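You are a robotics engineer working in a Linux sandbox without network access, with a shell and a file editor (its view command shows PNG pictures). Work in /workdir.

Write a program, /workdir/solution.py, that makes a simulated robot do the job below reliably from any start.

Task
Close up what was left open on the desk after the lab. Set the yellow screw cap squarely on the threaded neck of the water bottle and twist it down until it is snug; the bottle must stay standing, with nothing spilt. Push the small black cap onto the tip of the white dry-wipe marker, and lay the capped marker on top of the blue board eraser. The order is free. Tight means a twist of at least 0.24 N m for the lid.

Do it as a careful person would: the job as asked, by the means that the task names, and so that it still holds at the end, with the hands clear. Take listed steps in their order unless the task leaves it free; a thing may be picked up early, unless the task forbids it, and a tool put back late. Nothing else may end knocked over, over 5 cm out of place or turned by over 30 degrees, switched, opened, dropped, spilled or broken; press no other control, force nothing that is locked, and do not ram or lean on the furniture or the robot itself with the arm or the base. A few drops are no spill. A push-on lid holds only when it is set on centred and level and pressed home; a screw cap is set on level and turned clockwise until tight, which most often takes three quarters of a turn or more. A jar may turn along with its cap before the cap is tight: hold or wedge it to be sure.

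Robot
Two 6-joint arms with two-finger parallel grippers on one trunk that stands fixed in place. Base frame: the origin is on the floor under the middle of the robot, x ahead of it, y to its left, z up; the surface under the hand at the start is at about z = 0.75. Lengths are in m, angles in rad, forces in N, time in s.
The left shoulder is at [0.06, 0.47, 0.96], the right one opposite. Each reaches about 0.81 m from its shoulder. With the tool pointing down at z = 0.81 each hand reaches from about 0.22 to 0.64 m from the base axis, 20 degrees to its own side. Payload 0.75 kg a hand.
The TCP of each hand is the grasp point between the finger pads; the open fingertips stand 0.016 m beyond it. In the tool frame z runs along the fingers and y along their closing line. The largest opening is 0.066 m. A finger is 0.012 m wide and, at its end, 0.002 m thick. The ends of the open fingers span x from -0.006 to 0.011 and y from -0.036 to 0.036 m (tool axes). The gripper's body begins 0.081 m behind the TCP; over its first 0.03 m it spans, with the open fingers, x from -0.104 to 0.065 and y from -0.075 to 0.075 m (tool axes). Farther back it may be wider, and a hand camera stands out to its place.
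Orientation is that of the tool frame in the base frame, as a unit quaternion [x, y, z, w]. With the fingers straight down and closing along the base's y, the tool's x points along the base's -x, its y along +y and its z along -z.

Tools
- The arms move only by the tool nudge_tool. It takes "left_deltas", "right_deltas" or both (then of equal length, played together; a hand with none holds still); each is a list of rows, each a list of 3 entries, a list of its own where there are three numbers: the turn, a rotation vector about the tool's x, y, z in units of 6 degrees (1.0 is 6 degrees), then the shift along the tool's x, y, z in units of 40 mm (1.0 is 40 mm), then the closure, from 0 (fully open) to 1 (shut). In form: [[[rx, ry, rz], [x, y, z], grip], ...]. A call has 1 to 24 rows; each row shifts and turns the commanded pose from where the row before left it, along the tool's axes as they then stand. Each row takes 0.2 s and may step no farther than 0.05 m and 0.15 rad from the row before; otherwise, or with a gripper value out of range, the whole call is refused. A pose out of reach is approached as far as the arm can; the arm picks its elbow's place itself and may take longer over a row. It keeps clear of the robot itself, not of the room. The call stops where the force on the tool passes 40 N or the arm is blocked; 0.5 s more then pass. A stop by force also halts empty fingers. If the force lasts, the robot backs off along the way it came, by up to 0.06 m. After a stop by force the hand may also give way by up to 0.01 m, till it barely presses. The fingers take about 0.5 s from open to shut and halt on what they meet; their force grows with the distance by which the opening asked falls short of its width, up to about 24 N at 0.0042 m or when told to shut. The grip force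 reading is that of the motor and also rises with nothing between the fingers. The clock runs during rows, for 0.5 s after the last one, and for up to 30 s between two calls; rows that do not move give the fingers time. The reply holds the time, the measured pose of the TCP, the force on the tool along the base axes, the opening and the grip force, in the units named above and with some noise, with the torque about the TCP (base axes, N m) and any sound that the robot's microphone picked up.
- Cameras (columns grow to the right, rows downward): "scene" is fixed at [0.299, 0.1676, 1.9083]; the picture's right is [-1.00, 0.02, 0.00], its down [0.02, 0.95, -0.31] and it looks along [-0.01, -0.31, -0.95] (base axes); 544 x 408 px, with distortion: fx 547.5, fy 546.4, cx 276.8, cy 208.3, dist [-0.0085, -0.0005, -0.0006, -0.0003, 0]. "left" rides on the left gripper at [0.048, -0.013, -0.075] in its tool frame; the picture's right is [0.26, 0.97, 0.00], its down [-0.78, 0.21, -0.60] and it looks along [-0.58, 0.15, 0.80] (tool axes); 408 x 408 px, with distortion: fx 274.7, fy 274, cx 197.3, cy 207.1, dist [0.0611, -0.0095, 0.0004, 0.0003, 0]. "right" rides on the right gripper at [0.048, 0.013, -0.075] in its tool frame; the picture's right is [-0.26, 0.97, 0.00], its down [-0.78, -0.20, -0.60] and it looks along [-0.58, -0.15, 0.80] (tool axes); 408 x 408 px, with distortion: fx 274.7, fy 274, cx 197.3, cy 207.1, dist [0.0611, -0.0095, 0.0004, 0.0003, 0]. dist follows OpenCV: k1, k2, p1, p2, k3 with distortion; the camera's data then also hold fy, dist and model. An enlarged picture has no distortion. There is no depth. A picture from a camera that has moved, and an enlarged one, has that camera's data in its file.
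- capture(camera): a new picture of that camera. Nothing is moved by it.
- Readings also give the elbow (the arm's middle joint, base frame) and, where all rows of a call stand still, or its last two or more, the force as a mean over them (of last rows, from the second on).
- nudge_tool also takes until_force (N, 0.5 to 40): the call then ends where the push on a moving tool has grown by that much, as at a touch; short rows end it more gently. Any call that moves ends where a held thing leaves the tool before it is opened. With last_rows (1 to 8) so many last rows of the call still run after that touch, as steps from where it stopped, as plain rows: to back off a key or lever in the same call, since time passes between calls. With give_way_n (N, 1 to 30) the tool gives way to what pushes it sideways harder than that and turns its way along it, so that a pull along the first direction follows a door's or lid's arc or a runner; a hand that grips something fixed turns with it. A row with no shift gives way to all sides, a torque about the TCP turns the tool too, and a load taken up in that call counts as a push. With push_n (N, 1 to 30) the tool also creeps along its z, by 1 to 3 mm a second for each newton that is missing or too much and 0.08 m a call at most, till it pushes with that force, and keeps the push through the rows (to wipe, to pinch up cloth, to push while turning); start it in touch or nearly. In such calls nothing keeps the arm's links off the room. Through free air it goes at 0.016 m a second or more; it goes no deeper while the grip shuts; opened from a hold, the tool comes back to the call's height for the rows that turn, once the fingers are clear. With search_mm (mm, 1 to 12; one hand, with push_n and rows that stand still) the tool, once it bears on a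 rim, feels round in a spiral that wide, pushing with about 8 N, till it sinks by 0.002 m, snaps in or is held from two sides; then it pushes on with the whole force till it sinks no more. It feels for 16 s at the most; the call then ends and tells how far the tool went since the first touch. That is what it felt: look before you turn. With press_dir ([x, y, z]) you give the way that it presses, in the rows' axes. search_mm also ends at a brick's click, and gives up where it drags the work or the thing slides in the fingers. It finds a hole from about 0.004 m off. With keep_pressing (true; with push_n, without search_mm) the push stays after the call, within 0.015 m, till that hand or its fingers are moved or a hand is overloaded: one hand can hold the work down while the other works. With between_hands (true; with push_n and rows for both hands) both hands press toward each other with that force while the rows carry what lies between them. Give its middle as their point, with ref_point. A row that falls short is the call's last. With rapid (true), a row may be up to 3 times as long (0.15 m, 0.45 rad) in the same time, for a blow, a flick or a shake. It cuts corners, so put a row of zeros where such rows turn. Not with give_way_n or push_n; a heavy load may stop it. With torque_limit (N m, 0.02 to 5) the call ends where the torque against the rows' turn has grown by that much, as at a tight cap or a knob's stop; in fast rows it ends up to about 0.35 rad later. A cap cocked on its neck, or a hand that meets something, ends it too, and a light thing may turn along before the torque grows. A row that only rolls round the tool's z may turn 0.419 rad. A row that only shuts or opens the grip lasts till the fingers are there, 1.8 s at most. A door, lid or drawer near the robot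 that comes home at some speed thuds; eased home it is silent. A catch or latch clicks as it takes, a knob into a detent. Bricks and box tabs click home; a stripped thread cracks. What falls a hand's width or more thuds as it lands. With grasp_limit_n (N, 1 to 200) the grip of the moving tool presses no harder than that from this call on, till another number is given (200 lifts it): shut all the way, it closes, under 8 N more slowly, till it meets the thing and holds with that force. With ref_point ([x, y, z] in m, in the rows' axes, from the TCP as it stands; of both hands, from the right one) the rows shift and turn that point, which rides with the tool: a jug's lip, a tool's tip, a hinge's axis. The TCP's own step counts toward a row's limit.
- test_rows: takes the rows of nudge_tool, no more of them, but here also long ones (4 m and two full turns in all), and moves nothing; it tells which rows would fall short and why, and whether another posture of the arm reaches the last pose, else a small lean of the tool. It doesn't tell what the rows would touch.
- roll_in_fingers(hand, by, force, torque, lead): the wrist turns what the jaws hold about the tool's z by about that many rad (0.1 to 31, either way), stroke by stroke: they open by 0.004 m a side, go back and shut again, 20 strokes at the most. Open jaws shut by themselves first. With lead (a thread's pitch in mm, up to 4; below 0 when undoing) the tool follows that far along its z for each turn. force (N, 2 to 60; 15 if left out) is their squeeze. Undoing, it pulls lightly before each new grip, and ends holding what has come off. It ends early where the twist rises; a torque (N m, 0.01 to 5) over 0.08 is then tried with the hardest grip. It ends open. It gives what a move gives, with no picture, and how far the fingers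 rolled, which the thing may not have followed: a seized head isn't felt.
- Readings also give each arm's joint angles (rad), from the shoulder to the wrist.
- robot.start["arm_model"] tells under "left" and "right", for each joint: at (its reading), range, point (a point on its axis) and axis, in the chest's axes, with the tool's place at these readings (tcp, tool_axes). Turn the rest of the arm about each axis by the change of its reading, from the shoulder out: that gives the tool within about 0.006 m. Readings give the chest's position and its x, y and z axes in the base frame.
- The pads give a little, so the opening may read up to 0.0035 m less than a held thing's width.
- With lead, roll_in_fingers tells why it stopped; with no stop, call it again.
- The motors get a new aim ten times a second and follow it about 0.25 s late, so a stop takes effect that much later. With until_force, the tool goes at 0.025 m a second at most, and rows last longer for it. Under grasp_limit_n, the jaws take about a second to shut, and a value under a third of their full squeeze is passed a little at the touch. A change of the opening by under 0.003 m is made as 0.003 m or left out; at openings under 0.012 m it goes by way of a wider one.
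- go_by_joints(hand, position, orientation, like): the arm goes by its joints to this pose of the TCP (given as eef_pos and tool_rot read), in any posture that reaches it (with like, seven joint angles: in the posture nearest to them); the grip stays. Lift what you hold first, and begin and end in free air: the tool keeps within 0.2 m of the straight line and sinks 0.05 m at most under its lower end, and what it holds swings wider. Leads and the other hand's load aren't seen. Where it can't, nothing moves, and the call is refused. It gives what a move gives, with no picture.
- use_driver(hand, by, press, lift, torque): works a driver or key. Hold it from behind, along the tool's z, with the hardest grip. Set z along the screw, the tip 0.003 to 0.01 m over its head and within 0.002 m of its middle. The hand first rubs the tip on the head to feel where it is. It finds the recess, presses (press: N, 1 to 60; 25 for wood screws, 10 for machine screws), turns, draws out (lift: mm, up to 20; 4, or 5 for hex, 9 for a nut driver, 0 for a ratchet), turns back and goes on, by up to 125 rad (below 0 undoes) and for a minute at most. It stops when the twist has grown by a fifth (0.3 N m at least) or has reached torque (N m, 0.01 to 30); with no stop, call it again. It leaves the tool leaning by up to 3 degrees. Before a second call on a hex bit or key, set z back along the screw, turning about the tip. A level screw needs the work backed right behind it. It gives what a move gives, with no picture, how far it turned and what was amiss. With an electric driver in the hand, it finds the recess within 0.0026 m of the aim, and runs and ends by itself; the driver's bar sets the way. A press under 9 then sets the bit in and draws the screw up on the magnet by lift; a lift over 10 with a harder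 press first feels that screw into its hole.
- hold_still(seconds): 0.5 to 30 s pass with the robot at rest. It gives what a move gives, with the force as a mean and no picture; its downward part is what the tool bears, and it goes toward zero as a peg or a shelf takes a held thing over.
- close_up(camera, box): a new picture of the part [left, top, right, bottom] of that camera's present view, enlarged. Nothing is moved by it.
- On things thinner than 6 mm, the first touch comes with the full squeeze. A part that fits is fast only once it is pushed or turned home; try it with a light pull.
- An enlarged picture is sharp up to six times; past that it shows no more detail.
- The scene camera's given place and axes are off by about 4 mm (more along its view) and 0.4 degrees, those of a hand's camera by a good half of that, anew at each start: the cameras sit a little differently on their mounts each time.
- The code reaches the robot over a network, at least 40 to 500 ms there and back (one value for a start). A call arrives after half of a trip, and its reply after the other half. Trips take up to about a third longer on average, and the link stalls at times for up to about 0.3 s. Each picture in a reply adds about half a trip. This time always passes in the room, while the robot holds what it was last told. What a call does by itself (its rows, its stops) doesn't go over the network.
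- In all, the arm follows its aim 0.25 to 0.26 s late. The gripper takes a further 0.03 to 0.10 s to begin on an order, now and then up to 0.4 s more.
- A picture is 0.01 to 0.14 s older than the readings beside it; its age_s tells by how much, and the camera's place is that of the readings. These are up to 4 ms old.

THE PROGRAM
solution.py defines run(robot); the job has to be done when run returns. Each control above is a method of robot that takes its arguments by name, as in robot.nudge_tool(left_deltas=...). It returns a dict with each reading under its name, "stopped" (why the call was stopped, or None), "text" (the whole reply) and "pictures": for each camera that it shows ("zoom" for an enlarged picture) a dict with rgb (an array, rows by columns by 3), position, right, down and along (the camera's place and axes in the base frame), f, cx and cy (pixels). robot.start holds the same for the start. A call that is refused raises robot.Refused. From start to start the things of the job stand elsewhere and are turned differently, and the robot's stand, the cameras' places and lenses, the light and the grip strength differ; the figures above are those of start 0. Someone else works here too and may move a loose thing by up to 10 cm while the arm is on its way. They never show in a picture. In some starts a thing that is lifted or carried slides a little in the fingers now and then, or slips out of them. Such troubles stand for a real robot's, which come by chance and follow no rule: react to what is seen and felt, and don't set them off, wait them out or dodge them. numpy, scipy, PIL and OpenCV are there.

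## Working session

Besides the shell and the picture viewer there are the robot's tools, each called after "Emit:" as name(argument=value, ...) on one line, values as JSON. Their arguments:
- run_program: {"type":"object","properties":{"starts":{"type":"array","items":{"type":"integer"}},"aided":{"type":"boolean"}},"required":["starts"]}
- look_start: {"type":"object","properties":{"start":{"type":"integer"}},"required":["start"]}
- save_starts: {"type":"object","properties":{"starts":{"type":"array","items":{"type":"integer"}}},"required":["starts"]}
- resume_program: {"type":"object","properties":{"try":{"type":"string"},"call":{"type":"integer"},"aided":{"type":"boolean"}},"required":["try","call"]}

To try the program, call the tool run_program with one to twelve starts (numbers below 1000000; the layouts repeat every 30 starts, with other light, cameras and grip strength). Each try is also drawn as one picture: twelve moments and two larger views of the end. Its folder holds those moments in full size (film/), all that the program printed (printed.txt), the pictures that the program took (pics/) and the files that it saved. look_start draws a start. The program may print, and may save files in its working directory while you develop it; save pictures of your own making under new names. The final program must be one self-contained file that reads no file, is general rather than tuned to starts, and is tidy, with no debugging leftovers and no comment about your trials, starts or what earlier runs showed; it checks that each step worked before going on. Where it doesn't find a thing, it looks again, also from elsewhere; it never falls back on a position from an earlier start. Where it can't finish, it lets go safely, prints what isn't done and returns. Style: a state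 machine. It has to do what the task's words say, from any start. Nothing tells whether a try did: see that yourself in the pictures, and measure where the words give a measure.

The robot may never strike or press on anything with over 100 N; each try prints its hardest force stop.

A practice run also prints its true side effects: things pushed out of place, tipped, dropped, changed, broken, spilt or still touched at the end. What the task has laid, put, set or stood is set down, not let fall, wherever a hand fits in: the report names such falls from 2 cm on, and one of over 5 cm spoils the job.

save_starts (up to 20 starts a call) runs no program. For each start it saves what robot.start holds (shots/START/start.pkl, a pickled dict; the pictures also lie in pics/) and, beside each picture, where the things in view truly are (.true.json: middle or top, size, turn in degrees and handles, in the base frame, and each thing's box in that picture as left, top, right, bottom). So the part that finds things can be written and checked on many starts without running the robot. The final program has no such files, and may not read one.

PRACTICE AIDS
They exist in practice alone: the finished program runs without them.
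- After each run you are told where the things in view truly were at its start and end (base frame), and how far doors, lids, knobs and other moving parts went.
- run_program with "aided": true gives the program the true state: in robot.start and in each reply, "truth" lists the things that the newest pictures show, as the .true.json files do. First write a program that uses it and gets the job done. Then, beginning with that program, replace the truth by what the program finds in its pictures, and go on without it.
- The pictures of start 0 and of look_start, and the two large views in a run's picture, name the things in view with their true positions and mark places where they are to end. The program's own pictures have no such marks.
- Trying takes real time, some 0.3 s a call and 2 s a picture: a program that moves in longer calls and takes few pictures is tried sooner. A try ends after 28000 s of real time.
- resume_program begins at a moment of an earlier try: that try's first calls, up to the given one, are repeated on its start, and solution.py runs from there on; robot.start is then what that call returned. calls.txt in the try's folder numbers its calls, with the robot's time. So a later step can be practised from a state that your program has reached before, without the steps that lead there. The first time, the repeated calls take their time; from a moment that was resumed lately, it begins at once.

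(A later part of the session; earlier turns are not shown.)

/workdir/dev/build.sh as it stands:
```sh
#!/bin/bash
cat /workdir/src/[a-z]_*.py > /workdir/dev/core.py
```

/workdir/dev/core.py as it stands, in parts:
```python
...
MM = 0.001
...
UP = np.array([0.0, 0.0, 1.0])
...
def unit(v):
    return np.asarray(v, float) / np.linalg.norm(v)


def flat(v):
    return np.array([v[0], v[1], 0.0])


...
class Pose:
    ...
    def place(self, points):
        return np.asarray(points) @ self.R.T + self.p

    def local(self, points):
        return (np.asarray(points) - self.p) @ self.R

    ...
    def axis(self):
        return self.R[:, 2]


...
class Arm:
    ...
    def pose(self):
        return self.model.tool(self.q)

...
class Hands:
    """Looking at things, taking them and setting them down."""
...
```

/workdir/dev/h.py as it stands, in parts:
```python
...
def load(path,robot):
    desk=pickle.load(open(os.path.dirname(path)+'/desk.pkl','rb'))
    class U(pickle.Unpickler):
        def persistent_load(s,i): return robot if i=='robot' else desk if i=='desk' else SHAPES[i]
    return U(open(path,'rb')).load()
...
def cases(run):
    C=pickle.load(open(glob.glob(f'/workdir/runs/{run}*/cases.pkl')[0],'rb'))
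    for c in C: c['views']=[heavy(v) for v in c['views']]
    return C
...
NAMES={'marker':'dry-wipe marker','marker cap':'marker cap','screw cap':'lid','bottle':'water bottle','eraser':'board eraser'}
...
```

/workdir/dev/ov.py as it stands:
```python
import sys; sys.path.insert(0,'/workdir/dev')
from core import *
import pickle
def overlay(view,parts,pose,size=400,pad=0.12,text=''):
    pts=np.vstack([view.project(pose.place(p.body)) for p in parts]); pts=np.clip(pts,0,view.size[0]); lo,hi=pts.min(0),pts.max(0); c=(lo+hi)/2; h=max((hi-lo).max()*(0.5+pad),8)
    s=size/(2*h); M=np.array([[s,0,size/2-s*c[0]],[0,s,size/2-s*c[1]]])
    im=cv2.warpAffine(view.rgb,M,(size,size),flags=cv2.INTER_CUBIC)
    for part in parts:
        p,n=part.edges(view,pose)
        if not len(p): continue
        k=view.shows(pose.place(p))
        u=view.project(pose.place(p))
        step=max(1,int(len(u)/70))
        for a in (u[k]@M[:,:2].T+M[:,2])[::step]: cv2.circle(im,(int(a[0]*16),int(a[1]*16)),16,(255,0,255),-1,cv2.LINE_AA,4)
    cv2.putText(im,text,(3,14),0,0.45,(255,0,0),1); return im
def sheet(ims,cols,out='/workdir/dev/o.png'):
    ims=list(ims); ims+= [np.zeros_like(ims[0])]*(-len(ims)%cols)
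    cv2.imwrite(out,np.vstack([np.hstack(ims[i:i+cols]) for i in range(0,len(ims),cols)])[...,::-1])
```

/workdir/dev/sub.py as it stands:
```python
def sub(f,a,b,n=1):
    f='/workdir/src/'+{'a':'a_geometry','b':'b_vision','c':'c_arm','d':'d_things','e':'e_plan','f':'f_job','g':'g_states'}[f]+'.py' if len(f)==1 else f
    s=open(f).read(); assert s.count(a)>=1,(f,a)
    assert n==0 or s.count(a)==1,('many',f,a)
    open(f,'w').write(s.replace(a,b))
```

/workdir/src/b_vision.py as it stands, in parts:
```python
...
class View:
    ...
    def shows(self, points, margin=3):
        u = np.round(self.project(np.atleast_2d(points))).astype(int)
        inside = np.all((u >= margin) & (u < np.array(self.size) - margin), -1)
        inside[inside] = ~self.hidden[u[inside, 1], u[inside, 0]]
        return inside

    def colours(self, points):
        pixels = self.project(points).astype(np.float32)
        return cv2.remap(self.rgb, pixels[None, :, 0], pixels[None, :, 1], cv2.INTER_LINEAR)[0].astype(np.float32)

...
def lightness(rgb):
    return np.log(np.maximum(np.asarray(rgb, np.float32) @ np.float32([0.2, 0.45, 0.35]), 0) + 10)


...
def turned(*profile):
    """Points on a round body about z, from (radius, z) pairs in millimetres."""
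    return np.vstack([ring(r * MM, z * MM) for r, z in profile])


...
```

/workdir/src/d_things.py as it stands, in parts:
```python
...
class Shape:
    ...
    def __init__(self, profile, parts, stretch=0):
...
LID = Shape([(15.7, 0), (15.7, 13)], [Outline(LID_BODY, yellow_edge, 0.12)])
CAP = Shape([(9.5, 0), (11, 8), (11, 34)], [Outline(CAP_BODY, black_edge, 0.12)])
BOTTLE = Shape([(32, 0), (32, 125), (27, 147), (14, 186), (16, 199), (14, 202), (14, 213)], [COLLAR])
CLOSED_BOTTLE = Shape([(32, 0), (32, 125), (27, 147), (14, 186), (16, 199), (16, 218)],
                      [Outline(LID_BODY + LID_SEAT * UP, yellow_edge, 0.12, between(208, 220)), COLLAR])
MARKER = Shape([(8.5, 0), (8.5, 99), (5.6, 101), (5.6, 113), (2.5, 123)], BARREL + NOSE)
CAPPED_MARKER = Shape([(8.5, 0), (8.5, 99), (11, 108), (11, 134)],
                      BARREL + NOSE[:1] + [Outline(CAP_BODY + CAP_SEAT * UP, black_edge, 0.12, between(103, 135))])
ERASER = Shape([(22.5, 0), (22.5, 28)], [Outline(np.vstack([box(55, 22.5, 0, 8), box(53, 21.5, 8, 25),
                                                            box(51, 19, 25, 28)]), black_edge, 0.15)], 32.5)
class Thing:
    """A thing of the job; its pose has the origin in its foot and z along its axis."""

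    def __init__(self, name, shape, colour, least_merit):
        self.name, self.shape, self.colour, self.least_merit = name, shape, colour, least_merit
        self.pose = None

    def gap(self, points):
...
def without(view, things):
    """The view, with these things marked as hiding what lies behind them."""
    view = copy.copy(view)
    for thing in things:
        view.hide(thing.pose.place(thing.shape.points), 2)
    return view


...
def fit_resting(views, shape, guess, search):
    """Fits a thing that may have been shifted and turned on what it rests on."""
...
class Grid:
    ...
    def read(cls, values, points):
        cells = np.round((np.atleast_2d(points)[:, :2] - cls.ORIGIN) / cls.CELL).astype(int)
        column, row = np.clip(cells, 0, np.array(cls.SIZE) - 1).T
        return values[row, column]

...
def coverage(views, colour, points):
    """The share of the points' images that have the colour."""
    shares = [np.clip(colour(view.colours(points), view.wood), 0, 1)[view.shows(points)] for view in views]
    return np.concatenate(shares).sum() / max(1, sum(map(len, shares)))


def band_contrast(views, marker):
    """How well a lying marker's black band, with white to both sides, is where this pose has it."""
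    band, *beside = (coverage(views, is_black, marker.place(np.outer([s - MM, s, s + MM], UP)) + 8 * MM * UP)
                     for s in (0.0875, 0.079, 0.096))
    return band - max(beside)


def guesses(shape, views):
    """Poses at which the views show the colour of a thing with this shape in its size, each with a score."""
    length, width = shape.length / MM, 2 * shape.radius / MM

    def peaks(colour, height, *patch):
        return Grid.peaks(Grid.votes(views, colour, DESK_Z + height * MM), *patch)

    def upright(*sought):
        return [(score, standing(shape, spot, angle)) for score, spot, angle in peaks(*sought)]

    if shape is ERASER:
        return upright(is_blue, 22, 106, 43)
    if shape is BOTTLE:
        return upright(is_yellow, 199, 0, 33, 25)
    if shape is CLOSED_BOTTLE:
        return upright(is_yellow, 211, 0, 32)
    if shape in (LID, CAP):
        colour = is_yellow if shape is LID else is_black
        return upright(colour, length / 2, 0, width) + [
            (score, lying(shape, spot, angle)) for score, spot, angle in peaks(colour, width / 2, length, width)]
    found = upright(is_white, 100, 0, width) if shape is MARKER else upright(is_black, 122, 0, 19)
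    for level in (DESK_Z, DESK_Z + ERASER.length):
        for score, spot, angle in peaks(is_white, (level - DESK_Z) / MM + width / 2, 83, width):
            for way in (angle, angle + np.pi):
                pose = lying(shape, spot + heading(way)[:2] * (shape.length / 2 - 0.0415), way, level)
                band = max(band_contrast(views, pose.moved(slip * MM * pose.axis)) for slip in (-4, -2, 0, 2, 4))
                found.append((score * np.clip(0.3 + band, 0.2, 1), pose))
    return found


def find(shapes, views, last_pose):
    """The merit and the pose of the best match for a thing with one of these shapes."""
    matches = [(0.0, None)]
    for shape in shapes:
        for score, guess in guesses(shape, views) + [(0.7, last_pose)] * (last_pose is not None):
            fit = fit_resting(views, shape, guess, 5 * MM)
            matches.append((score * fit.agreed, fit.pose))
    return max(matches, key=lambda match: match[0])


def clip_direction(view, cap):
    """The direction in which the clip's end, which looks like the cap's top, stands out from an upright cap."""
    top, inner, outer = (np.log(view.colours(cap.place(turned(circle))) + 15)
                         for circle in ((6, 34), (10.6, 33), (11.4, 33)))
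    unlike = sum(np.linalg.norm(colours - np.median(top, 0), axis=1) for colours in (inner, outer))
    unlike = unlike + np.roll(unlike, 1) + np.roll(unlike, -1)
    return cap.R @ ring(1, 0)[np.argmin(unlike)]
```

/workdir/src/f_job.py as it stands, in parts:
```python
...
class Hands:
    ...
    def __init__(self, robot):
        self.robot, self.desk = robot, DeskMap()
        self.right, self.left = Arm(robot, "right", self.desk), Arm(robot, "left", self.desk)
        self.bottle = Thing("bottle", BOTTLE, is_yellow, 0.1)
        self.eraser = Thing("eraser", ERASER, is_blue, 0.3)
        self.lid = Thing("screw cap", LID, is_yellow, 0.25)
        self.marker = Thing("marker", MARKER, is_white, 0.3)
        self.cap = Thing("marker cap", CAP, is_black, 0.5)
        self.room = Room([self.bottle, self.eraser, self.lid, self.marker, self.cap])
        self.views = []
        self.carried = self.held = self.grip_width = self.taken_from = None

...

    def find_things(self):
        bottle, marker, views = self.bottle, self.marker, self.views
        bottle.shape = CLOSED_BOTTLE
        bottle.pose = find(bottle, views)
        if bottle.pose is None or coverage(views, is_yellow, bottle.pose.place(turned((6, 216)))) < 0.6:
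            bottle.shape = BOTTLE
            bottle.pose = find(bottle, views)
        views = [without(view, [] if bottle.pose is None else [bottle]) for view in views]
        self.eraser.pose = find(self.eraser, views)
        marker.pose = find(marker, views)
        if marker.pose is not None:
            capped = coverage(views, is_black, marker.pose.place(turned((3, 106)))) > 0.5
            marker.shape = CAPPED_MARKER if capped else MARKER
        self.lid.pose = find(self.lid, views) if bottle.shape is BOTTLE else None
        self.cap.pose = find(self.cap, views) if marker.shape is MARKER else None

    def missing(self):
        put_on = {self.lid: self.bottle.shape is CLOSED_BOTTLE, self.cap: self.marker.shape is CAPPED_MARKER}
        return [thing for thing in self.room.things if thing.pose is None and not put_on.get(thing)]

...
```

```bash
cd /workdir; cat src/g_states.py; cat dev/h.py dev/sub.py dev/show.py
```

```text
# ------------------------------------------------------------- state machine

LID_HOLD, CAP_HOLD, NECK_HOLD = top_hold(3 * MM), top_hold(12 * MM), top_hold(0.193)
TURNING_HOLD = top_hold(LID_SEAT + 3 * MM)
PRESS_HOLD, PRESS_OPENING = top_hold(CAPPED_MARKER.length), 8 * MM
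STEADY_HOLD = hold(98 * DEG, 0.152, 2 * MM)
LEVEL_HOLDS = side_holds(MARKER, (90, 75, 105, 65, 115, 57, 123, -90, -75, -105, -65, -115, -57, -123), (0.062, 0.04))
RAISING_HOLDS = side_holds(MARKER, (-135, -130, -125), (0.046,))
LOWERING_HOLDS = side_holds(MARKER, (125, 130, 135), (0.058,))
BETWEEN_HANDS = np.array([0.38, -0.14])
WRIST_UNWOUND, WRIST_WOUND = -2.7, 2.8
SNUG, TIGHT = 0.3, 0.48
MOST_SETBACKS, MOST_STEPS = 12, 150


def first_possible(options):
    for state, planner in options:
        plan = planner()
        if plan:
            return state, plan
    return None


class Job(Hands):
    """Each state does one step and gives the next state; `decide` picks it from what is known."""

    def __init__(self, robot):
        super().__init__(robot)
        self.plan = self.home = self.clip = None
        self.capped = self.tight = self.inspected = False
        self.turned, self.setbacks = 0.0, 0

    def step(self, state):
        try:
            return state()
        except (Setback, self.robot.Refused) as trouble:
            print(f"{state.__name__}: {trouble}")
            self.setbacks += 1
            for arm in (self.right, self.left):
                if isinstance(trouble, self.robot.Refused):
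                    arm.reset_command()
            if state == self.finish:
                return None
            return self.recover if self.setbacks <= MOST_SETBACKS else self.finish

    # What is done, and what can be done next

    def marker_is_laid(self):
        if not self.capped or self.marker.pose is None or self.eraser.pose is None or self.marker.upright:
            return False
        x, y, z = np.abs(self.eraser.pose.local(self.marker.middle))
        return x < 0.03 and y < 0.015 and z > ERASER.length

    def bottle_is_home(self):
        return self.bottle.pose is not None and np.linalg.norm(self.bottle.pose.p - self.home.p) < 0.04

    def left_to_do(self):
        parts = {"the marker's cap is not pressed home": self.capped,
                 "the marker does not lie on the eraser": self.marker_is_laid(),
                 "the bottle's cap is not tight": self.tight,
                 "the bottle is not back in its place": self.home is None or self.bottle_is_home()}
        return [text for text, done in parts.items() if not done]

    def within_reach(self, spots):
        return [spot for spot in spots if 0.3 < np.linalg.norm(flat(spot - self.right.shoulder)) < 0.53]

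    def cap_grasps(self):
        return self.room.grasps(self.right, self.cap, [CAP_HOLD],
                                allowed=lambda tool: abs(tool.R[:, 1] @ self.clip) < 0.55)

    def closing_over(self, base, held, heights, roll=0.0):
        """The best closing line for holding a cap over its base, the wrist rolled about so far; or None."""
        arm, options = self.right, []
        for tool in tools_for(base.pose.moved(UP * heights[0]), held):
            with self.room.supposing(base, None):
                spare = min(self.room.clearance(arm, raised(tool, h - heights[0]), 0.048) for h in heights)
            if spare >= 0:
                options.append((min(spare, 0.015) - 0.01 * abs(joints_for(arm.shoulder, tool)[5] - roll), tool))
        return max(options, key=lambda option: option[0])[1].R[:, 1] if options else None

    def closing_over_marker(self):
        return self.closing_over(self.marker, CAP_HOLD, (CAP_SEAT, NIB_TOP + 0.03))

    def closing_over_bottle(self):
        return self.closing_over(self.bottle, LID_HOLD, (LID_SEAT, NECK_TOP + 0.03), WRIST_UNWOUND)

    def cap_is_free(self):
        return self.cap.pose is None or bool(self.cap_grasps())

    def lid_is_free(self):
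        return self.lid.pose is None or bool(self.room.grasps(self.right, self.lid, [LID_HOLD]))

    def lid_can_be_freed(self):
        with self.room.supposing(self.bottle, None):
            return self.lid_is_free()

    def can_be_capped(self):
        return self.closing_over_marker() is not None and self.cap_is_free()

    def plan_standing(self):
        marker = self.marker
        grasps = [] if marker.upright else self.room.grasps(self.right, marker, RAISING_HOLDS)
        spots = self.within_reach(self.room.spots(marker, 0.05, 0.12, marker.middle)) if grasps else []
        return self.room.transfer(self.right, marker, grasps, [standing(MARKER, spot) for spot in spots[:60:2]],
                                  then=self.can_be_capped)

    def plan_laying(self, then):
        marker = self.marker
        grasps = self.room.grasps(self.right, marker, LOWERING_HOLDS if marker.upright else LEVEL_HOLDS)
        spots = self.within_reach(self.room.spots(marker, 0.07, 0.12, marker.middle))
        goals = [lying(marker.shape, spot, a) for spot in spots[:42:3] for a in np.arange(0, 2 * np.pi, np.pi / 8)]
        return self.room.transfer(self.right, marker, grasps, goals, then=then)

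    def places_on_eraser(self):
        """Poses along the eraser's top: in its middle, or aside and rolled so that the hand leans that way."""
        eraser = self.eraser.pose
        poses = [lying(CAPPED_MARKER, eraser.p, azimuth(way * eraser.R[:, 0]), DESK_Z + ERASER.length) for way in (1, -1)]
        return [pose @ Pose([side * aside * MM, 0, 0], rot_z(-side * roll * DEG))
                for aside, roll in ((0, 0), (4, 0), (7, 0), (7, 8), (7, 15), (7, 22))
                for pose in poses for side in ((1, -1) if aside else (1,))]

    def eraser_is_free(self):
        for goal in self.places_on_eraser():
            if any(self.room.ease(self.right, self.marker, held, tool, self.eraser) is not None
                   for held in LEVEL_HOLDS for tool in tools_for(goal, held)):
                with self.room.supposing(self.marker, goal):
                    if self.lid_can_be_freed():
                        return True
        return False

    def plan_onto_eraser(self):
        grasps = [] if self.marker.upright else self.room.grasps(self.right, self.marker, LEVEL_HOLDS)
        return self.room.transfer(self.right, self.marker, grasps, self.places_on_eraser(), self.eraser,
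                                  self.lid_can_be_freed)

    def plan_bottle(self, spots, then=None):
        bottle = self.bottle
        return self.room.transfer(self.right, bottle, self.room.grasps(self.right, bottle, [NECK_HOLD]),
                                  [standing(bottle.shape, spot) for spot in spots], then=then)

    def steadying_grasp(self):
        """A hold of the left hand on the bottle that lets the right hand fetch and turn the screw cap."""
        room, found = self.room, None
        room.other_arm = None
        for grasp in room.grasps(self.left, self.bottle, [STEADY_HOLD])[:3]:
            if min(room.clearance(self.left, backed(grasp.tool, d), FULL_OPENING) for d in (0.07, 0.1)) > 0:
                room.mind(self.left, grasp.tool)
                if self.lid_is_free() and self.closing_over_bottle() is not None:
                    found = grasp
                    break
        room.mind(self.left, self.left.pose)
        return found

    def marker_step(self):
        """The next state of the marker's job with its plan, or None where there is no room for it."""
        with self.room.supposing(self.marker, None):
            if not (self.eraser_is_free() if self.capped else self.cap_is_free()):
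                return None
        if self.capped:
            return first_possible([(self.lay_on_eraser, self.plan_onto_eraser),
                                   (self.lay_down, lambda: self.plan_laying(self.plan_onto_eraser))])
        return first_possible([(self.press_cap if self.cap.pose is None else self.set_cap_on,
                                lambda: self.marker.upright and self.can_be_capped()),
                               (self.stand_up, self.plan_standing),
                               (self.lay_down, lambda: self.plan_laying(self.plan_standing))])

    def bottle_step(self):
        """The next state of the bottle's job with its plan, or None."""
        if self.tight:
            spots = [self.home.p + d * heading(a) for d in (0, 0.015, 0.03) for a in np.arange(6 if d else 1)]
            return first_possible([(self.shift_bottle, lambda: self.plan_bottle(spots))])
        spots = self.room.spots(self.bottle, 0.05, 0.06, BETWEEN_HANDS)
        return first_possible([(self.steady_bottle, self.steadying_grasp),
                               (self.shift_bottle, lambda: self.plan_bottle(spots[:120], self.steadying_grasp))])

    def room_making_step(self):
        """Sets the bottle aside where it is in the way of the marker's job."""
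        spots = self.room.spots(self.bottle, 0.05, 0.06, self.bottle.middle)
        return first_possible([(self.shift_bottle, lambda: self.plan_bottle(spots[:200:4], self.marker_step))])

    # States

    def start(self):
        self.left.move(LEFT_ASIDE, 0.04)
        self.travel(self.right, RIGHT_ASIDE)
        self.map_desk()
        return self.survey

    def survey(self):
        self.look_around()
        self.capped &= self.marker.shape is CAPPED_MARKER
        self.tight &= self.bottle.shape is CLOSED_BOTTLE
        if self.cap.pose is not None:
            self.clip = clip_direction([self.room.unblocked(view, self.cap) for view in self.views], self.cap.pose)
        self.inspected = True
        return self.decide

    def decide(self):
        if not self.left_to_do():
            return self.finish if self.inspected else self.survey
        missing, planners = self.missing(), []
        if not self.marker_is_laid() and not {self.marker, self.cap, self.eraser} & set(missing):
            planners = [self.marker_step] + [self.room_making_step] * (self.bottle not in missing)
        if not {self.bottle, self.lid} & set(missing) and not (self.tight and self.bottle_is_home()):
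            planners.insert(1 if self.capped and not self.tight else len(planners), self.bottle_step)
        self.room.mind(self.left, self.left.pose)
        for planner in planners:
            self.room.patience = 1500
            step = planner()
            if step:
                self.inspected, (state, self.plan) = False, step
                return state
        raise Setback(f"the {missing[0].name} was not found" if missing else "there is no room to go on")

    def carry_out(self):
        thing, grasp, goal, tool, support = self.plan
        self.take(thing, grasp)
        self.put(goal, tool.R[:, 1], support)

    def lay_down(self):
        self.carry_out()
        self.examine(self.plan.thing)
        return self.decide

    def stand_up(self):
        self.carry_out()
        self.examine(self.plan.thing)
        return self.decide

    def set_cap_on(self):
        arm, marker = self.right, self.marker
        closing, arm.heard = self.closing_over_marker(), ""
        self.take(self.cap, self.cap_grasps()[0])
        self.mate(marker, closing, NIB_TOP, NOSE_TOP)
        arm.dip(self.height_over(marker) - CAP_SEAT + MM)
        arm.bear(tool_for(marker.pose, self.held, closing), 0)
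        marker.shape = CAPPED_MARKER
        self.let_go()
        return self.press_cap

    def press_cap(self):
        """Presses on the cap's top with the fingertips, harder and harder until it snaps home."""
        arm, marker = self.right, self.marker
        if np.linalg.norm(flat(arm.pose.p - marker.pose.p)) > 0.015:
            self.travel(arm, backed(tool_for(marker.pose, PRESS_HOLD, self.closing_over_marker())))
        self.sight(marker)
        arm.grip(PRESS_OPENING)
        tool = tool_for(marker.pose, PRESS_HOLD, arm.pose.R[:, 1])
        arm.move(raised(tool, 5 * MM), 0.006)
        arm.settle(raised(tool, 4 * MM), 0.7 * MM, loose=UP)
        arm.dip(arm.pose.p[2] - tool.p[2] + MM)
        for push in range(3, 34, 3):
            arm.bear(tool, push)
            self.capped = "snap" in arm.heard
            if self.capped or arm.pose.p[2] < tool.p[2] - 6 * MM:
                break
        for share in (0.5, 0):
            arm.bear(tool, share * push)
        arm.move(raised(tool, 0.03), 0.008)
        arm.grip(FULL_OPENING)
        self.sight(marker)
        if not self.capped:
            raise Setback("the marker cap did not snap home")
        return self.decide

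    def lay_on_eraser(self):
        self.carry_out()
        self.sight(self.marker, self.eraser)
        return self.decide

    def shift_bottle(self):
        self.home = self.home or self.bottle.pose
        self.carry_out()
        self.sight(self.bottle)
        return self.decide

    def steady_bottle(self):
        arm, grasp = self.left, self.plan
        self.examine(self.bottle)
        self.home = self.home or self.bottle.pose
        for distance, height in ((0.1, 0.08), (0.1, 0), (BACK_OFF, 0)):
            tool = tool_for(self.bottle.pose, grasp.held, grasp.tool.R[:, 1])
            self.travel(arm, raised(backed(tool, distance), height))
            arm.look()
        if not arm.sightings:
            raise Setback("the left hand's camera did not find the desk")
        self.sight(self.bottle)
        self.close_on(arm, self.bottle, grasp)
        self.sight(self.bottle)
        self.room.mind(arm, arm.pose)
        return self.set_lid_on if self.bottle.shape is BOTTLE else self.grip_lid

    def set_lid_on(self):
        closing, grasps = self.closing_over_bottle(), self.room.grasps(self.right, self.lid, [LID_HOLD])
        if closing is None or not grasps:
            raise Setback("there is no room to set the screw cap on")
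        self.take(self.lid, grasps[0])
        self.mate(self.bottle, closing, NECK_TOP, NECK_TOP)
        self.bottle.shape, self.turned, self.carried = CLOSED_BOTTLE, 0.0, None
        return self.screw_lid

    def grip_lid(self):
        """Takes the screw cap on the bottle anew, with the wrist turned back."""
        arm, bottle, closing = self.right, self.bottle, self.closing_over_bottle()
        if closing is None:
            raise Setback("there is no room to turn the screw cap")
        grasp = Grasp(TURNING_HOLD, tool_for(bottle.pose, TURNING_HOLD, closing), 0)
        arm.grip(opening_for(LID, LID_HOLD))
        self.travel(arm, backed(grasp.tool))
        self.sight(bottle)
        self.close_on(arm, bottle, grasp)
        self.held, self.grip_width = centred(arm.pose.inverse() @ bottle.pose.moved(UP * LID_SEAT)), arm.opening
        return self.screw_lid

    def turn_lid(self, angle, push=0):
        """Turns the screw cap clockwise about the bottle's axis."""
        arm = self.right
        closing = rot_z(-angle - arm.command[5] + arm.q[5]) @ arm.pose.R[:, 1]
        arm.bear(tool_for(self.bottle.pose.moved(UP * LID_SEAT), self.held, closing), push)
        self.turned += angle
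        if not self.still_holds():
            raise Setback("the fingers have lost the screw cap")

    def screw_lid(self):
        """Turns in wide steps while the cap runs down and in small ones as the twist rises."""
        arm, last, twist, snug_since = self.right, 0.0, 0.0, None
        while twist < TIGHT and (snug_since is None or self.turned < snug_since + 60 * DEG):
            if arm.q[5] > WRIST_WOUND:
                self.release_lid()
                return self.grip_lid
            if self.turned > 720 * DEG:
                return self.lift_lid_off
            self.turn_lid(2.5 * DEG if twist > 0.15 or last > 0.2 else 10 * DEG, 3 if self.turned < 50 * DEG else 0)
            last, twist = arm.twist, (last + arm.twist) / 2
            snug_since = (snug_since or self.turned) if twist > SNUG else None
        if self.turned < 120 * DEG and self.height_over(self.bottle) > LID_SEAT + 2.5 * MM:
            return self.lift_lid_off
        self.tight = True
        arm.relax()
        self.release_bottle()
        self.release_lid()
        self.sight(self.bottle)
        self.park_left()
        return self.decide

    def lift_lid_off(self):
        """Turns a screw cap back that jams or does not take the thread, and lifts it for a new try."""
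        arm = self.right
        while self.turned > 0 and arm.q[5] > WRIST_UNWOUND:
            self.turn_lid(-10 * DEG)
        self.bottle.shape, self.carried = BOTTLE, self.lid
        arm.move(raised(arm.pose, 0.025), 0.005)
        raise Setback("the screw cap did not run down its thread")

    def release_lid(self):
        self.right.relax()
        self.right.grip(opening_for(LID, LID_HOLD))
        self.right.move(backed(self.right.pose), 0.01)

    def release_bottle(self):
        arm = self.left
        if arm.closure > 0:
            arm.relax()
            arm.grip(FULL_OPENING)
            arm.move(backed(arm.pose, 0.06), 0.01)

    def park_left(self):
        if np.linalg.norm(self.left.pose.p - LEFT_ASIDE.p) > 0.05:
            self.travel(self.left, LEFT_ASIDE)

    def clear_hands(self):
        """Sets down what the right hand still holds, and lets go with both hands."""
        arm = self.right
        if self.carried and self.still_holds():
            self.put_back()
        elif arm.closure == 1:
            self.carried, arm.weight = None, 0.0
            arm.relax()
            arm.grip(min(arm.opening + 0.016, FULL_OPENING))
            arm.move(backed(arm.pose, 0.03), 0.01)
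        self.release_bottle()
        self.park_left()

    def recover(self):
        self.clear_hands()
        return self.survey if self.desk.wood.any() else self.start

    def finish(self):
        for text in self.left_to_do():
            print("Not done:", text)
        self.clear_hands()
        self.travel(self.right, LOOKOUTS[0][0])
        return None


def run(robot):
    job = Job(robot)
    state = job.start
    for _ in range(MOST_STEPS):
        state = job.step(state)
        if state is None:
            return
    job.step(job.finish)
import sys; sys.path.insert(0,'/workdir/dev')
import contextlib, traceback, time, pickle, os, glob
import core
from core import *
import ov
np.set_printoptions(precision=2,suppress=True,linewidth=220)
SHAPES={n:v for n,v in vars(core).items() if isinstance(v,Shape)}
class Rec:
    def __init__(s,robot,start=None,base=0):
        s.r=robot; s.start=start or robot.start; s.log=[('start',{},s.start)]; s.Refused=robot.Refused; s.base=base; s.T={}; s.time=0
    def __getattr__(s,n):
        f=getattr(s.r,n)
        def g(**k):
            r=f(**k); s.log.append((n,k,r)); s.time=r.get('time',s.time)
            if 'truth' in r and r.get('pictures'): s.T={**s.T,**{t['name']:dict(t,call=s.n) for t in r['truth']}}
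            x=extra(r) if n not in('close_up','capture') else []
            if x or r.get('stopped'): print('      !',s.n,r.get('stopped'),x)
            return r
        return g
    @property
    def n(s): return s.base+len(s.log)-1
    def save(s): pickle.dump(s.log,open('log.pkl','wb'))
def extra(r):
    return [l for l in r['text'].split('\n') if not l.startswith(('left_','right_','chest','time','left joints','right joints','stops so far'))]
class P(pickle.Pickler):
    def persistent_id(s,o):
        if isinstance(o,Rec): return 'robot'
        if isinstance(o,DeskMap): return 'desk'
        if isinstance(o,Shape): return next(n for n,v in SHAPES.items() if v is o)
def load(path,robot):
    desk=pickle.load(open(os.path.dirname(path)+'/desk.pkl','rb'))
    class U(pickle.Unpickler):
        def persistent_load(s,i): return robot if i=='robot' else desk if i=='desk' else SHAPES[i]
    return U(open(path,'rb')).load()
def snapshot(job,state):
    r=job.robot
    if not os.path.exists('desk.pkl') and job.desk.wood.any(): pickle.dump(job.desk,open('desk.pkl','wb'))
    P(open(f'snap_{r.n}.pkl','wb')).dump((vars(job),state.__name__,r.start))
FITS=[]; CASES=[]
def light(v):
    w=copy.copy(v); w.hidden=np.packbits(v.hidden); return w
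def heavy(w):
    v=copy.copy(w); v.hidden=np.unpackbits(w.hidden)[:w.size[0]*w.size[1]].reshape(w.size[::-1])>0; return v
def cases(run):
    C=pickle.load(open(glob.glob(f'/workdir/runs/{run}*/cases.pkl')[0],'rb'))
    for c in C: c['views']=[heavy(v) for v in c['views']]
    return C
def watch(robot):
    f0=core.fit_outline
    def fit(views,parts,pose_of,spread,search):
        f=f0(views,parts,pose_of,spread,search)
        if len(views)==1:
            FITS.append(ov.overlay(views[0],parts,f.pose,240,text=f'{robot.n} {f.in_sight:.2f} {f.agreed:.2f}'))
            fr=sys._getframe(1).f_locals
            if 'shape' in fr: CASES.append(dict(call=robot.n,kind=sys._getframe(1).f_code.co_name,shape=next(n for n,v in SHAPES.items() if v is fr['shape']),views=[light(v) for v in views],guess=pose_of(np.zeros(len(spread))),search=search,fit=f,tool=fr.get('tool'),truth=dict(robot.T)))
            g=pose_of(np.zeros(len(spread))).gap_to(f.pose)
            print('      fit',robot.n,sys._getframe(1).f_code.co_name,g[:3]*1e3,g[3:]/DEG,'%.2f %.2f'%(f.in_sight,f.agreed))
        return f
    core.fit_outline=fit
    def wrapm(cls,name,after):
        f=getattr(cls,name)
        def g(s,*a,**k):
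            n=robot.n; r=f(s,*a,**k); after(s,r,n,*a,**k); return r
        setattr(cls,name,g)
    def aft_settle(s,r,n,goal,*a,**k): show(s,goal,f'      settle {r} in {robot.n-n}')
    wrapm(Arm,'settle',aft_settle)
    def aft_take(s,r,n,q,camera,cov):
        if not r: print('      rejected sighting')
    wrapm(Arm,'take_in',aft_take)
    l0=Arm.look
    def look(s,around=None,width=None):
        b=s.pose; v=l0(s,around,width)
        if around is None: g=b.gap_to(s.pose); print('      look',robot.n,s.side,v.located,g[:3]*1e3,g[3:]/DEG)
        return v
    Arm.look=look
    wrapm(Arm,'grip',lambda s,r,n,o,*a,**k: o==0 and print('      grip',robot.n,s.opening,s.reply[s.side+'_finger_force']))
def desc(arm,t):
    q=joints_for(arm.shoulder,t); return 'p%s lean%.0f az%.0f q%s'%(t.p.round(3).tolist(),angle_between(t.axis,-UP)/DEG,azimuth(t.axis)/DEG,q[2:].round(1))
def show(A,goal=None,tag=''):
    r=A.reply; s=A.side
    e='' if goal is None else f"err {goal.gap_to(A.pose)[:3]*1e3} {goal.gap_to(A.pose)[3:]/DEG}"
    print(tag,A.robot.n,e,'F',r[s+'_force'],'T',r[s+'_wrist_torque'],'w',r[s+'_width'])
NAMES={'marker':'dry-wipe marker','marker cap':'marker cap','screw cap':'lid','bottle':'water bottle','eraser':'board eraser'}
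def tr(robot,*names,cam=None):
    if cam: robot.capture(camera=cam)
    for n in names or NAMES:
        t=robot.T.get(NAMES[n])
        if t: print('      truth',n,t['centre'],'yaw',t['yaw'],'tilt',t['tilt'],t['foot_top_z'],'' if t['call']==robot.n else 'OLD')
def harness(cls=Job,resume=None,state=None,until=None,steps=45):
    def run(robot):
        robot=Rec(robot); t0=time.time()
        with open('out.txt','w',buffering=1) as f, contextlib.redirect_stdout(f):
            try:
                watch(robot)
                if resume:
                    d,name,robot.start=load('/workdir/runs/%s/snap_%d.pkl'%resume,robot); robot.base=resume[1]
                    job=cls.__new__(cls); vars(job).update(d); st=getattr(job,state or name)
                else: job=cls(robot); st=job.start
                for i in range(steps):
                    if st is None: break
                    if st.__name__!='decide': print('==',st.__name__,'call',robot.n,'t',robot.time,'real %.0f'%(time.time()-t0)); snapshot(job,st)
                    if st.__name__==until: break
                    st=job.step(st)
                print('== end call',robot.n,'t',robot.time,'real %.0f'%(time.time()-t0))
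            except Exception: traceback.print_exc(file=f)
            finally:
                robot.save(); pickle.dump(CASES,open('cases.pkl','wb'))
                for k in range(0,len(FITS),35): ov.sheet(FITS[k:k+35],7,f'fits{k//35}.png')
    return run
def short(P): return '%s tilt %.1f az %.0f'%(P.p*1e3,angle_between(P.axis,UP)/DEG,azimuth(P.axis)/DEG)
class Verbose(Job):
    def carry_out(self):
        print('  ',self.plan.thing.name,'pick',desc(self.right,self.plan.grasp.tool),'| put',desc(self.right,self.plan.tool))
        super().carry_out()
    def let_go(self):
        t=self.carried; super().let_go(); tr(self.robot,t.name,cam='right' if self.robot.T else None); t.pose and print('      believed',t.middle*1e3)
    def sight_in_hand(self):
        b=self.held; r=super().sight_in_hand(); m=UP*self.carried.shape.length/2
        print('      in hand',r,'moved',(self.held.place(m)-b.place(m))*1e3,turn_of(self.held.R@b.R.T)/DEG,'middle',short(self.right.pose@self.held@Pose(m))); tr(self.robot,self.carried.name)
        return r
    def look_around(self):
        super().look_around()
        CASES.append(dict(call=self.robot.n,kind='survey',shape=None,views=[light(v) for v in self.views],truth=dict(self.robot.T),found={t.name:t.pose for t in self.room.things}))
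        for t in self.room.things: print('      found',t.name,None if t.pose is None else short(t.pose@Pose(UP*t.shape.length/2)))
def sub(f,a,b,n=1):
    f='/workdir/src/'+{'a':'a_geometry','b':'b_vision','c':'c_arm','d':'d_things','e':'e_plan','f':'f_job','g':'g_states'}[f]+'.py' if len(f)==1 else f
    s=open(f).read(); assert s.count(a)>=1,(f,a)
    assert n==0 or s.count(a)==1,('many',f,a)
    open(f,'w').write(s.replace(a,b))
"""compact view of a run's out.txt: show.py RUN [level]"""
import sys,re,glob
for run in sys.argv[1].split(','):
  for d in sorted(glob.glob(f'/workdir/runs/{run}*')):
    lvl=int(sys.argv[2]) if len(sys.argv)>2 else 0
    lo,hi=(int(sys.argv[3]),int(sys.argv[4])) if len(sys.argv)>4 else (0,1e9)
    L=open(d+'/out.txt').read().split('\n'); out=[]; call=0
    for l in L:
        m=re.match(r'== \w+ call (\d+)',l)
        if m: call=int(m[1])
        if not lo<=call<=hi: continue
        if lvl==0:
            if m: out.append(l.split()[1]+'@'+m[1])
            elif l and (not l.startswith(' ') or l.strip().startswith(('!','File'))): out.append('\n   ['+l.strip()+']')
        else:
            if lvl==1 and re.match(r'\s+(look \d+ \w+ True|settle True)',l): continue
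            out.append(re.sub(r'\s+',' ',l.strip()).replace('[ ','[')+'\n')
    print('##',d.split('/')[-1],[l for l in L if l.startswith('== end')][-1:] ); print((' ' if lvl==0 else '').join(out))
```

```bash
cd /workdir; cat > /tmp/e1.py <<'EOF'
import sys; sys.path.insert(0,'/workdir/dev')
from sub import sub
# ---- things
sub('d','''    def __init__(self, name, shape, colour, least_merit):
        self.name, self.shape, self.colour, self.least_merit = name, shape, colour, least_merit
        self.pose = None
''','''    def __init__(self, name, shape, least_merit):
        self.name, self.shape, self.least_merit = name, shape, least_merit
        self.pose = None

    def find(self, views, *shapes):
        """Takes the pose and the shape that match the views best; the pose is None if none does."""
        matches = [(self.least_merit, self.shape, None)]
        for shape in shapes or [self.shape]:
            for score, guess in guesses(shape, views) + [(0.6, self.pose)] * (self.pose is not None):
                fit = fit_resting(views, shape, guess, 5 * MM)
                matches.append((score * fit.agreed, shape, fit.pose))
        _, self.shape, self.pose = max(matches, key=lambda match: match[0])
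''')
s=open('/workdir/src/d_things.py').read()
a=s.index('def band_contrast'); b=s.index('def guesses')
s=s[:a]+'''def darkness(views, marker, z):
    """How much darker than its barrel a marker's side looks at this place along its axis."""
    contrasts = []
    for view in views:
        side = 7.5 * MM * unit(flat(marker.local(view.pose.p)))
        spot, barrel = (marker.place(np.outer(places, UP) + side)
                        for places in ([z - MM, z, z + MM], np.linspace(0.01, 0.078, 12)))
        if view.shows(spot).all():
            bright = np.max(lightness(view.colours(barrel))[view.shows(barrel)], initial=lightness(view.wood))
            contrasts.append(bright - lightness(view.colours(spot)).mean())
    return np.mean(contrasts) if contrasts else 0.0


def band_contrast(views, marker):
    """How well a marker's black band, with white to both sides, is where this pose has it."""
    band, *beside = (darkness(views, marker, z) for z in (0.0875, 0.079, 0.096))
    return band - max(beside)


'''+s[b:]
a=s.index('def find(shapes'); b=s.index('def clip_direction')
s=s[:a]+s[b:]
s=s.replace("np.clip(0.3 + band, 0.2, 1)","np.clip(0.3 + band, 0.2, 1)")
open('/workdir/src/d_things.py','w').write(s)
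# ---- job
sub('f','''        self.bottle = Thing("bottle", BOTTLE, is_yellow, 0.1)
        self.eraser = Thing("eraser", ERASER, is_blue, 0.3)
        self.lid = Thing("screw cap", LID, is_yellow, 0.25)
        self.marker = Thing("marker", MARKER, is_white, 0.3)
        self.cap = Thing("marker cap", CAP, is_black, 0.5)
''','''        self.bottle = Thing("bottle", BOTTLE, 0.05)
        self.eraser = Thing("eraser", ERASER, 0.15)
        self.lid = Thing("screw cap", LID, 0.15)
        self.marker = Thing("marker", MARKER, 0.15)
        self.cap = Thing("marker cap", CAP, 0.25)
''')
s=open('/workdir/src/f_job.py').read()
a=s.index('    def find_things'); b=s.index('    def missing')
s=s[:a]+'''    def find_things(self):
        bottle, marker, views = self.bottle, self.marker, self.views
        bottle.find(views, CLOSED_BOTTLE)
        if bottle.pose is None or coverage(views, is_yellow, bottle.pose.place(turned((6, 216)))) < 0.6:
            bottle.find(views, BOTTLE)
        views = [without(view, [] if bottle.pose is None else [bottle]) for view in views]
        self.eraser.find(views)
        marker.find(views, MARKER, CAPPED_MARKER)
        if marker.pose is not None:
            marker.shape = CAPPED_MARKER if darkness(views, marker.pose, 0.107) > 0.65 else MARKER
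        for loose, is_off in ((self.lid, bottle.shape is BOTTLE), (self.cap, marker.shape is MARKER)):
            if is_off:
                loose.find(views)
            else:
                loose.pose = None

'''+s[b:]
open('/workdir/src/f_job.py','w').write(s)
EOF
python3 /tmp/e1.py; bash dev/build.sh; cat dev/t_e.py dev/extract.py; ls runs
```

```text
from h import *
for run in sys.argv[1].split(','):
    last={}
    for c in cases(run):
        if c['shape']=='CAP' and c['kind']=='fit_resting': print(run,c['call'],'clip',round(azimuth(clip_direction(c['views'][0],c['fit'].pose))/DEG),c['truth']['marker cap']['yaw'],c['fit'].pose.p*1e3,c['truth']['marker cap']['centre'])
        if c['kind']=='fit_resting' and 'MARKER' in c['shape'] and c['fit'].pose.axis[2]<.5: print('%.1f'%band_contrast(c['views'],c['fit'].pose),end=' ')
        if c['kind']=='survey':
            t=c['truth']['dry-wipe marker']; V=c['views']; print('\nsurvey',c['call'],len(V),t['centre'],t['tilt'])
            for shape in (MARKER,CAPPED_MARKER):
                G=[(s,fit_resting(V,shape,g,5*MM)) for s,g in guesses(shape,V)]; G.sort(key=lambda x:-x[0]*x[1].agreed)
                print('   ',[('%.2f*%.2f'%(s,f.agreed),(f.pose.place(UP*.0615)*1e3).round().astype(int).tolist()) for s,f in G[:3]])
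from replay import *
run,last=sys.argv[1],int(sys.argv[2])
log=pickle.load(open(f'/workdir/runs/{run}/log.pkl','rb'))[:last]
os.makedirs(f'/tmp/x/{run}',exist_ok=True); os.chdir(f'/tmp/x/{run}')
harness(Verbose)(Player(log))
os.system(f'cp cases.pkl /workdir/runs/{run}/; tail -n 2 out.txt; grep == out.txt | tail -n 1')
003_start3
004_start3
004_start8
005_start37
006_start0
007_start0
008_start0
009_start0
010_start10
011_start10
012_start10
013_start11
013_start21
013_start22
013_start27
013_start28
013_start37
013_start4
013_start5
014_start0
015_start0
016_start0
017_start3
018_start3
019_start0
019_start1
019_start2
```

```bash
cd /workdir/dev; cat t_sv.py | head -40; cat > t_f.py <<'EOF'
"""survey bench: merits of true and false matches"""
from h import *
def bench(name,V,T):
    H=Hands.__new__(Hands)
    H.bottle=Thing('bottle',BOTTLE,0.0);H.eraser=Thing('eraser',ERASER,0.0);H.lid=Thing('screw cap',LID,0.0);H.marker=Thing('marker',MARKER,0.0);H.cap=Thing('marker cap',CAP,0.0)
    H.views=V; t0=time.time(); H.find_things(); line=name+' %.1fs '%(time.time()-t0)
    W=[without(v,[H.bottle]) for v in V]
    for th in (H.bottle,H.eraser,H.lid,H.marker,H.cap):
        if th.pose is None: line+=f'| {th.name[:6]} none '; continue
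        U=V if th is H.bottle else W
        M=sorted([(s*f.agreed,f.pose) for s,f in [(s,fit_resting(U,th.shape,g,5*MM)) for s,g in guesses(th.shape,U)]],key=lambda m:-m[0])
        other=[m for m,p in M if np.linalg.norm(p.p-M[0][1].p)>.03]
        t=T.get(NAMES[th.name]) if T else None
        e='' if t is None else ' e%.0f'%(np.linalg.norm((th.middle-t['centre'])[:2])*1e3)
        line+='| %s %.2f/%.2f%s '%(th.name[:6],M[0][0],other[0] if other else 0,e)
    print(line,'| dark %.2f band %.2f'%(darkness(W,H.marker.pose,.107),band_contrast(W,H.marker.pose)),'capped' if H.marker.shape is CAPPED_MARKER else '', 'closed' if H.bottle.shape is CLOSED_BOTTLE else '')
if __name__=='__main__':
    for run in sys.argv[1:]:
        for d in sorted(glob.glob(f'/workdir/runs/{run}*/cases.pkl')):
            r=d.split('/')[-2]; B=[]
            for c in cases(r):
                if c['kind']=='survey': bench(f"{r}@{c['call']}",c['views'],c['truth'])
                elif c['kind']=='fit_resting' and 'MARKER' in c['shape']: B.append('%s%.1f'%('s' if c['fit'].pose.axis[2]>.5 else '',band_contrast(c['views'],c['fit'].pose)))
            print('   band',' '.join(B))
EOF
python3 t_f.py 019; python3 -c "
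import pickle,sys
sys.path.insert(0,'.')
from h import *
try:
    v=pickle.load(open('v_013_start4.pkl','rb')); print(type(v), len(v), type(v[0]))
except Exception as e: print(e)"
```

```text
from ov import *
import os
ims=[]
for s in (4,22,5,11,27,28,21,37):
    f=f'/workdir/dev/v_013_start{s}.pkl'
    V,T=views_of(f'/workdir/runs/013_start{s}/log.pkl'); pickle.dump((V,T),open(f,'wb'))
    if s in (4,27,37):
        st=pickle.load(open(f'/workdir/runs/013_start{s}/log.pkl','rb'))[0][2]
        ims+=[cv2.resize(st['pictures']['scene']['rgb'],(408,408))]+[v.rgb for v in V if v.cam!='scene']
sheet(ims,5)
019_start0@16 3.4s | bottle 0.21/0.03 e6 | eraser 0.64/0.07 e7 | screw  0.72/0.00 e8 | marker 0.78/0.26 e9 | marker 0.74/0.32 e9  | dark 0.02 band 1.32  
019_start0@273 3.4s | bottle 0.19/0.03 e6 | eraser 0.64/0.07 e7 | screw  0.72/0.00 e7 | marker 0.82/0.15 e10 | marker none  | dark 1.07 band 0.87 capped 
   band 1.3 1.2 1.2 1.0 s0.8 s-0.6 s-0.6 s-0.6 s-0.8 s-0.9 s1.2 1.1 1.0 0.7 0.9 0.8
019_start1@12 3.5s | bottle 0.37/0.03 e1 | eraser 0.82/0.07 e1 | screw  0.72/0.00 e1 | marker 0.79/0.23 e1 | marker 0.73/0.30 e2  | dark 0.08 band 1.21  
019_start1@211 3.5s | bottle 0.40/0.02 e1 | eraser 0.82/0.07 e1 | screw  0.73/0.00 e1 | marker 0.76/0.15 e6 | marker none  | dark 1.20 band 1.10 capped 
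019_start1@258 3.7s | bottle 0.39/0.00 e1 | eraser 0.82/0.07 e1 | screw  0.71/0.00 e1 | marker 0.76/0.15 e6 | marker none  | dark 1.20 band 1.17 capped 
   band 1.3 1.3 1.3 1.2 1.1 s0.9 s-0.6 s-0.6 s-0.8 s-0.7 s1.4 s1.4 1.3 2.0 1.8 2.0 1.8
019_start2@16 3.9s | bottle 0.13/0.03 e7 | eraser 0.79/0.07 e7 | screw  0.71/0.00 e7 | marker 0.79/0.28 e7 | marker 0.77/0.38 e7  | dark 0.08 band 0.96  
019_start2@365 6.6s | bottle 0.21/0.00 e7 | eraser 0.79/0.06 e7 | screw  0.65/0.00 e7 | marker 0.44/0.08 e6 | marker none  | dark 1.08 band -0.12 capped 
019_start2@553 3.2s | bottle 0.51/0.00 e7 | eraser 0.79/0.07 e7 | screw  none | marker 0.72/0.14 e9 | marker none  | dark 1.22 band 0.96 capped closed
019_start2@591 3.4s | bottle 0.52/0.00 e7 | eraser 0.79/0.07 e7 | screw  none | marker 0.73/0.14 e9 | marker none  | dark 1.23 band 0.96 capped closed
   band 1.3 1.3 1.0 0.9 1.3 s0.7 s-0.6 s-0.5 s-0.4 s-0.5 s-0.7 s-0.2 s-0.6 s1.2 1.6 1.8 1.6 1.7
<class 'tuple'> 2 <class 'list'>
```

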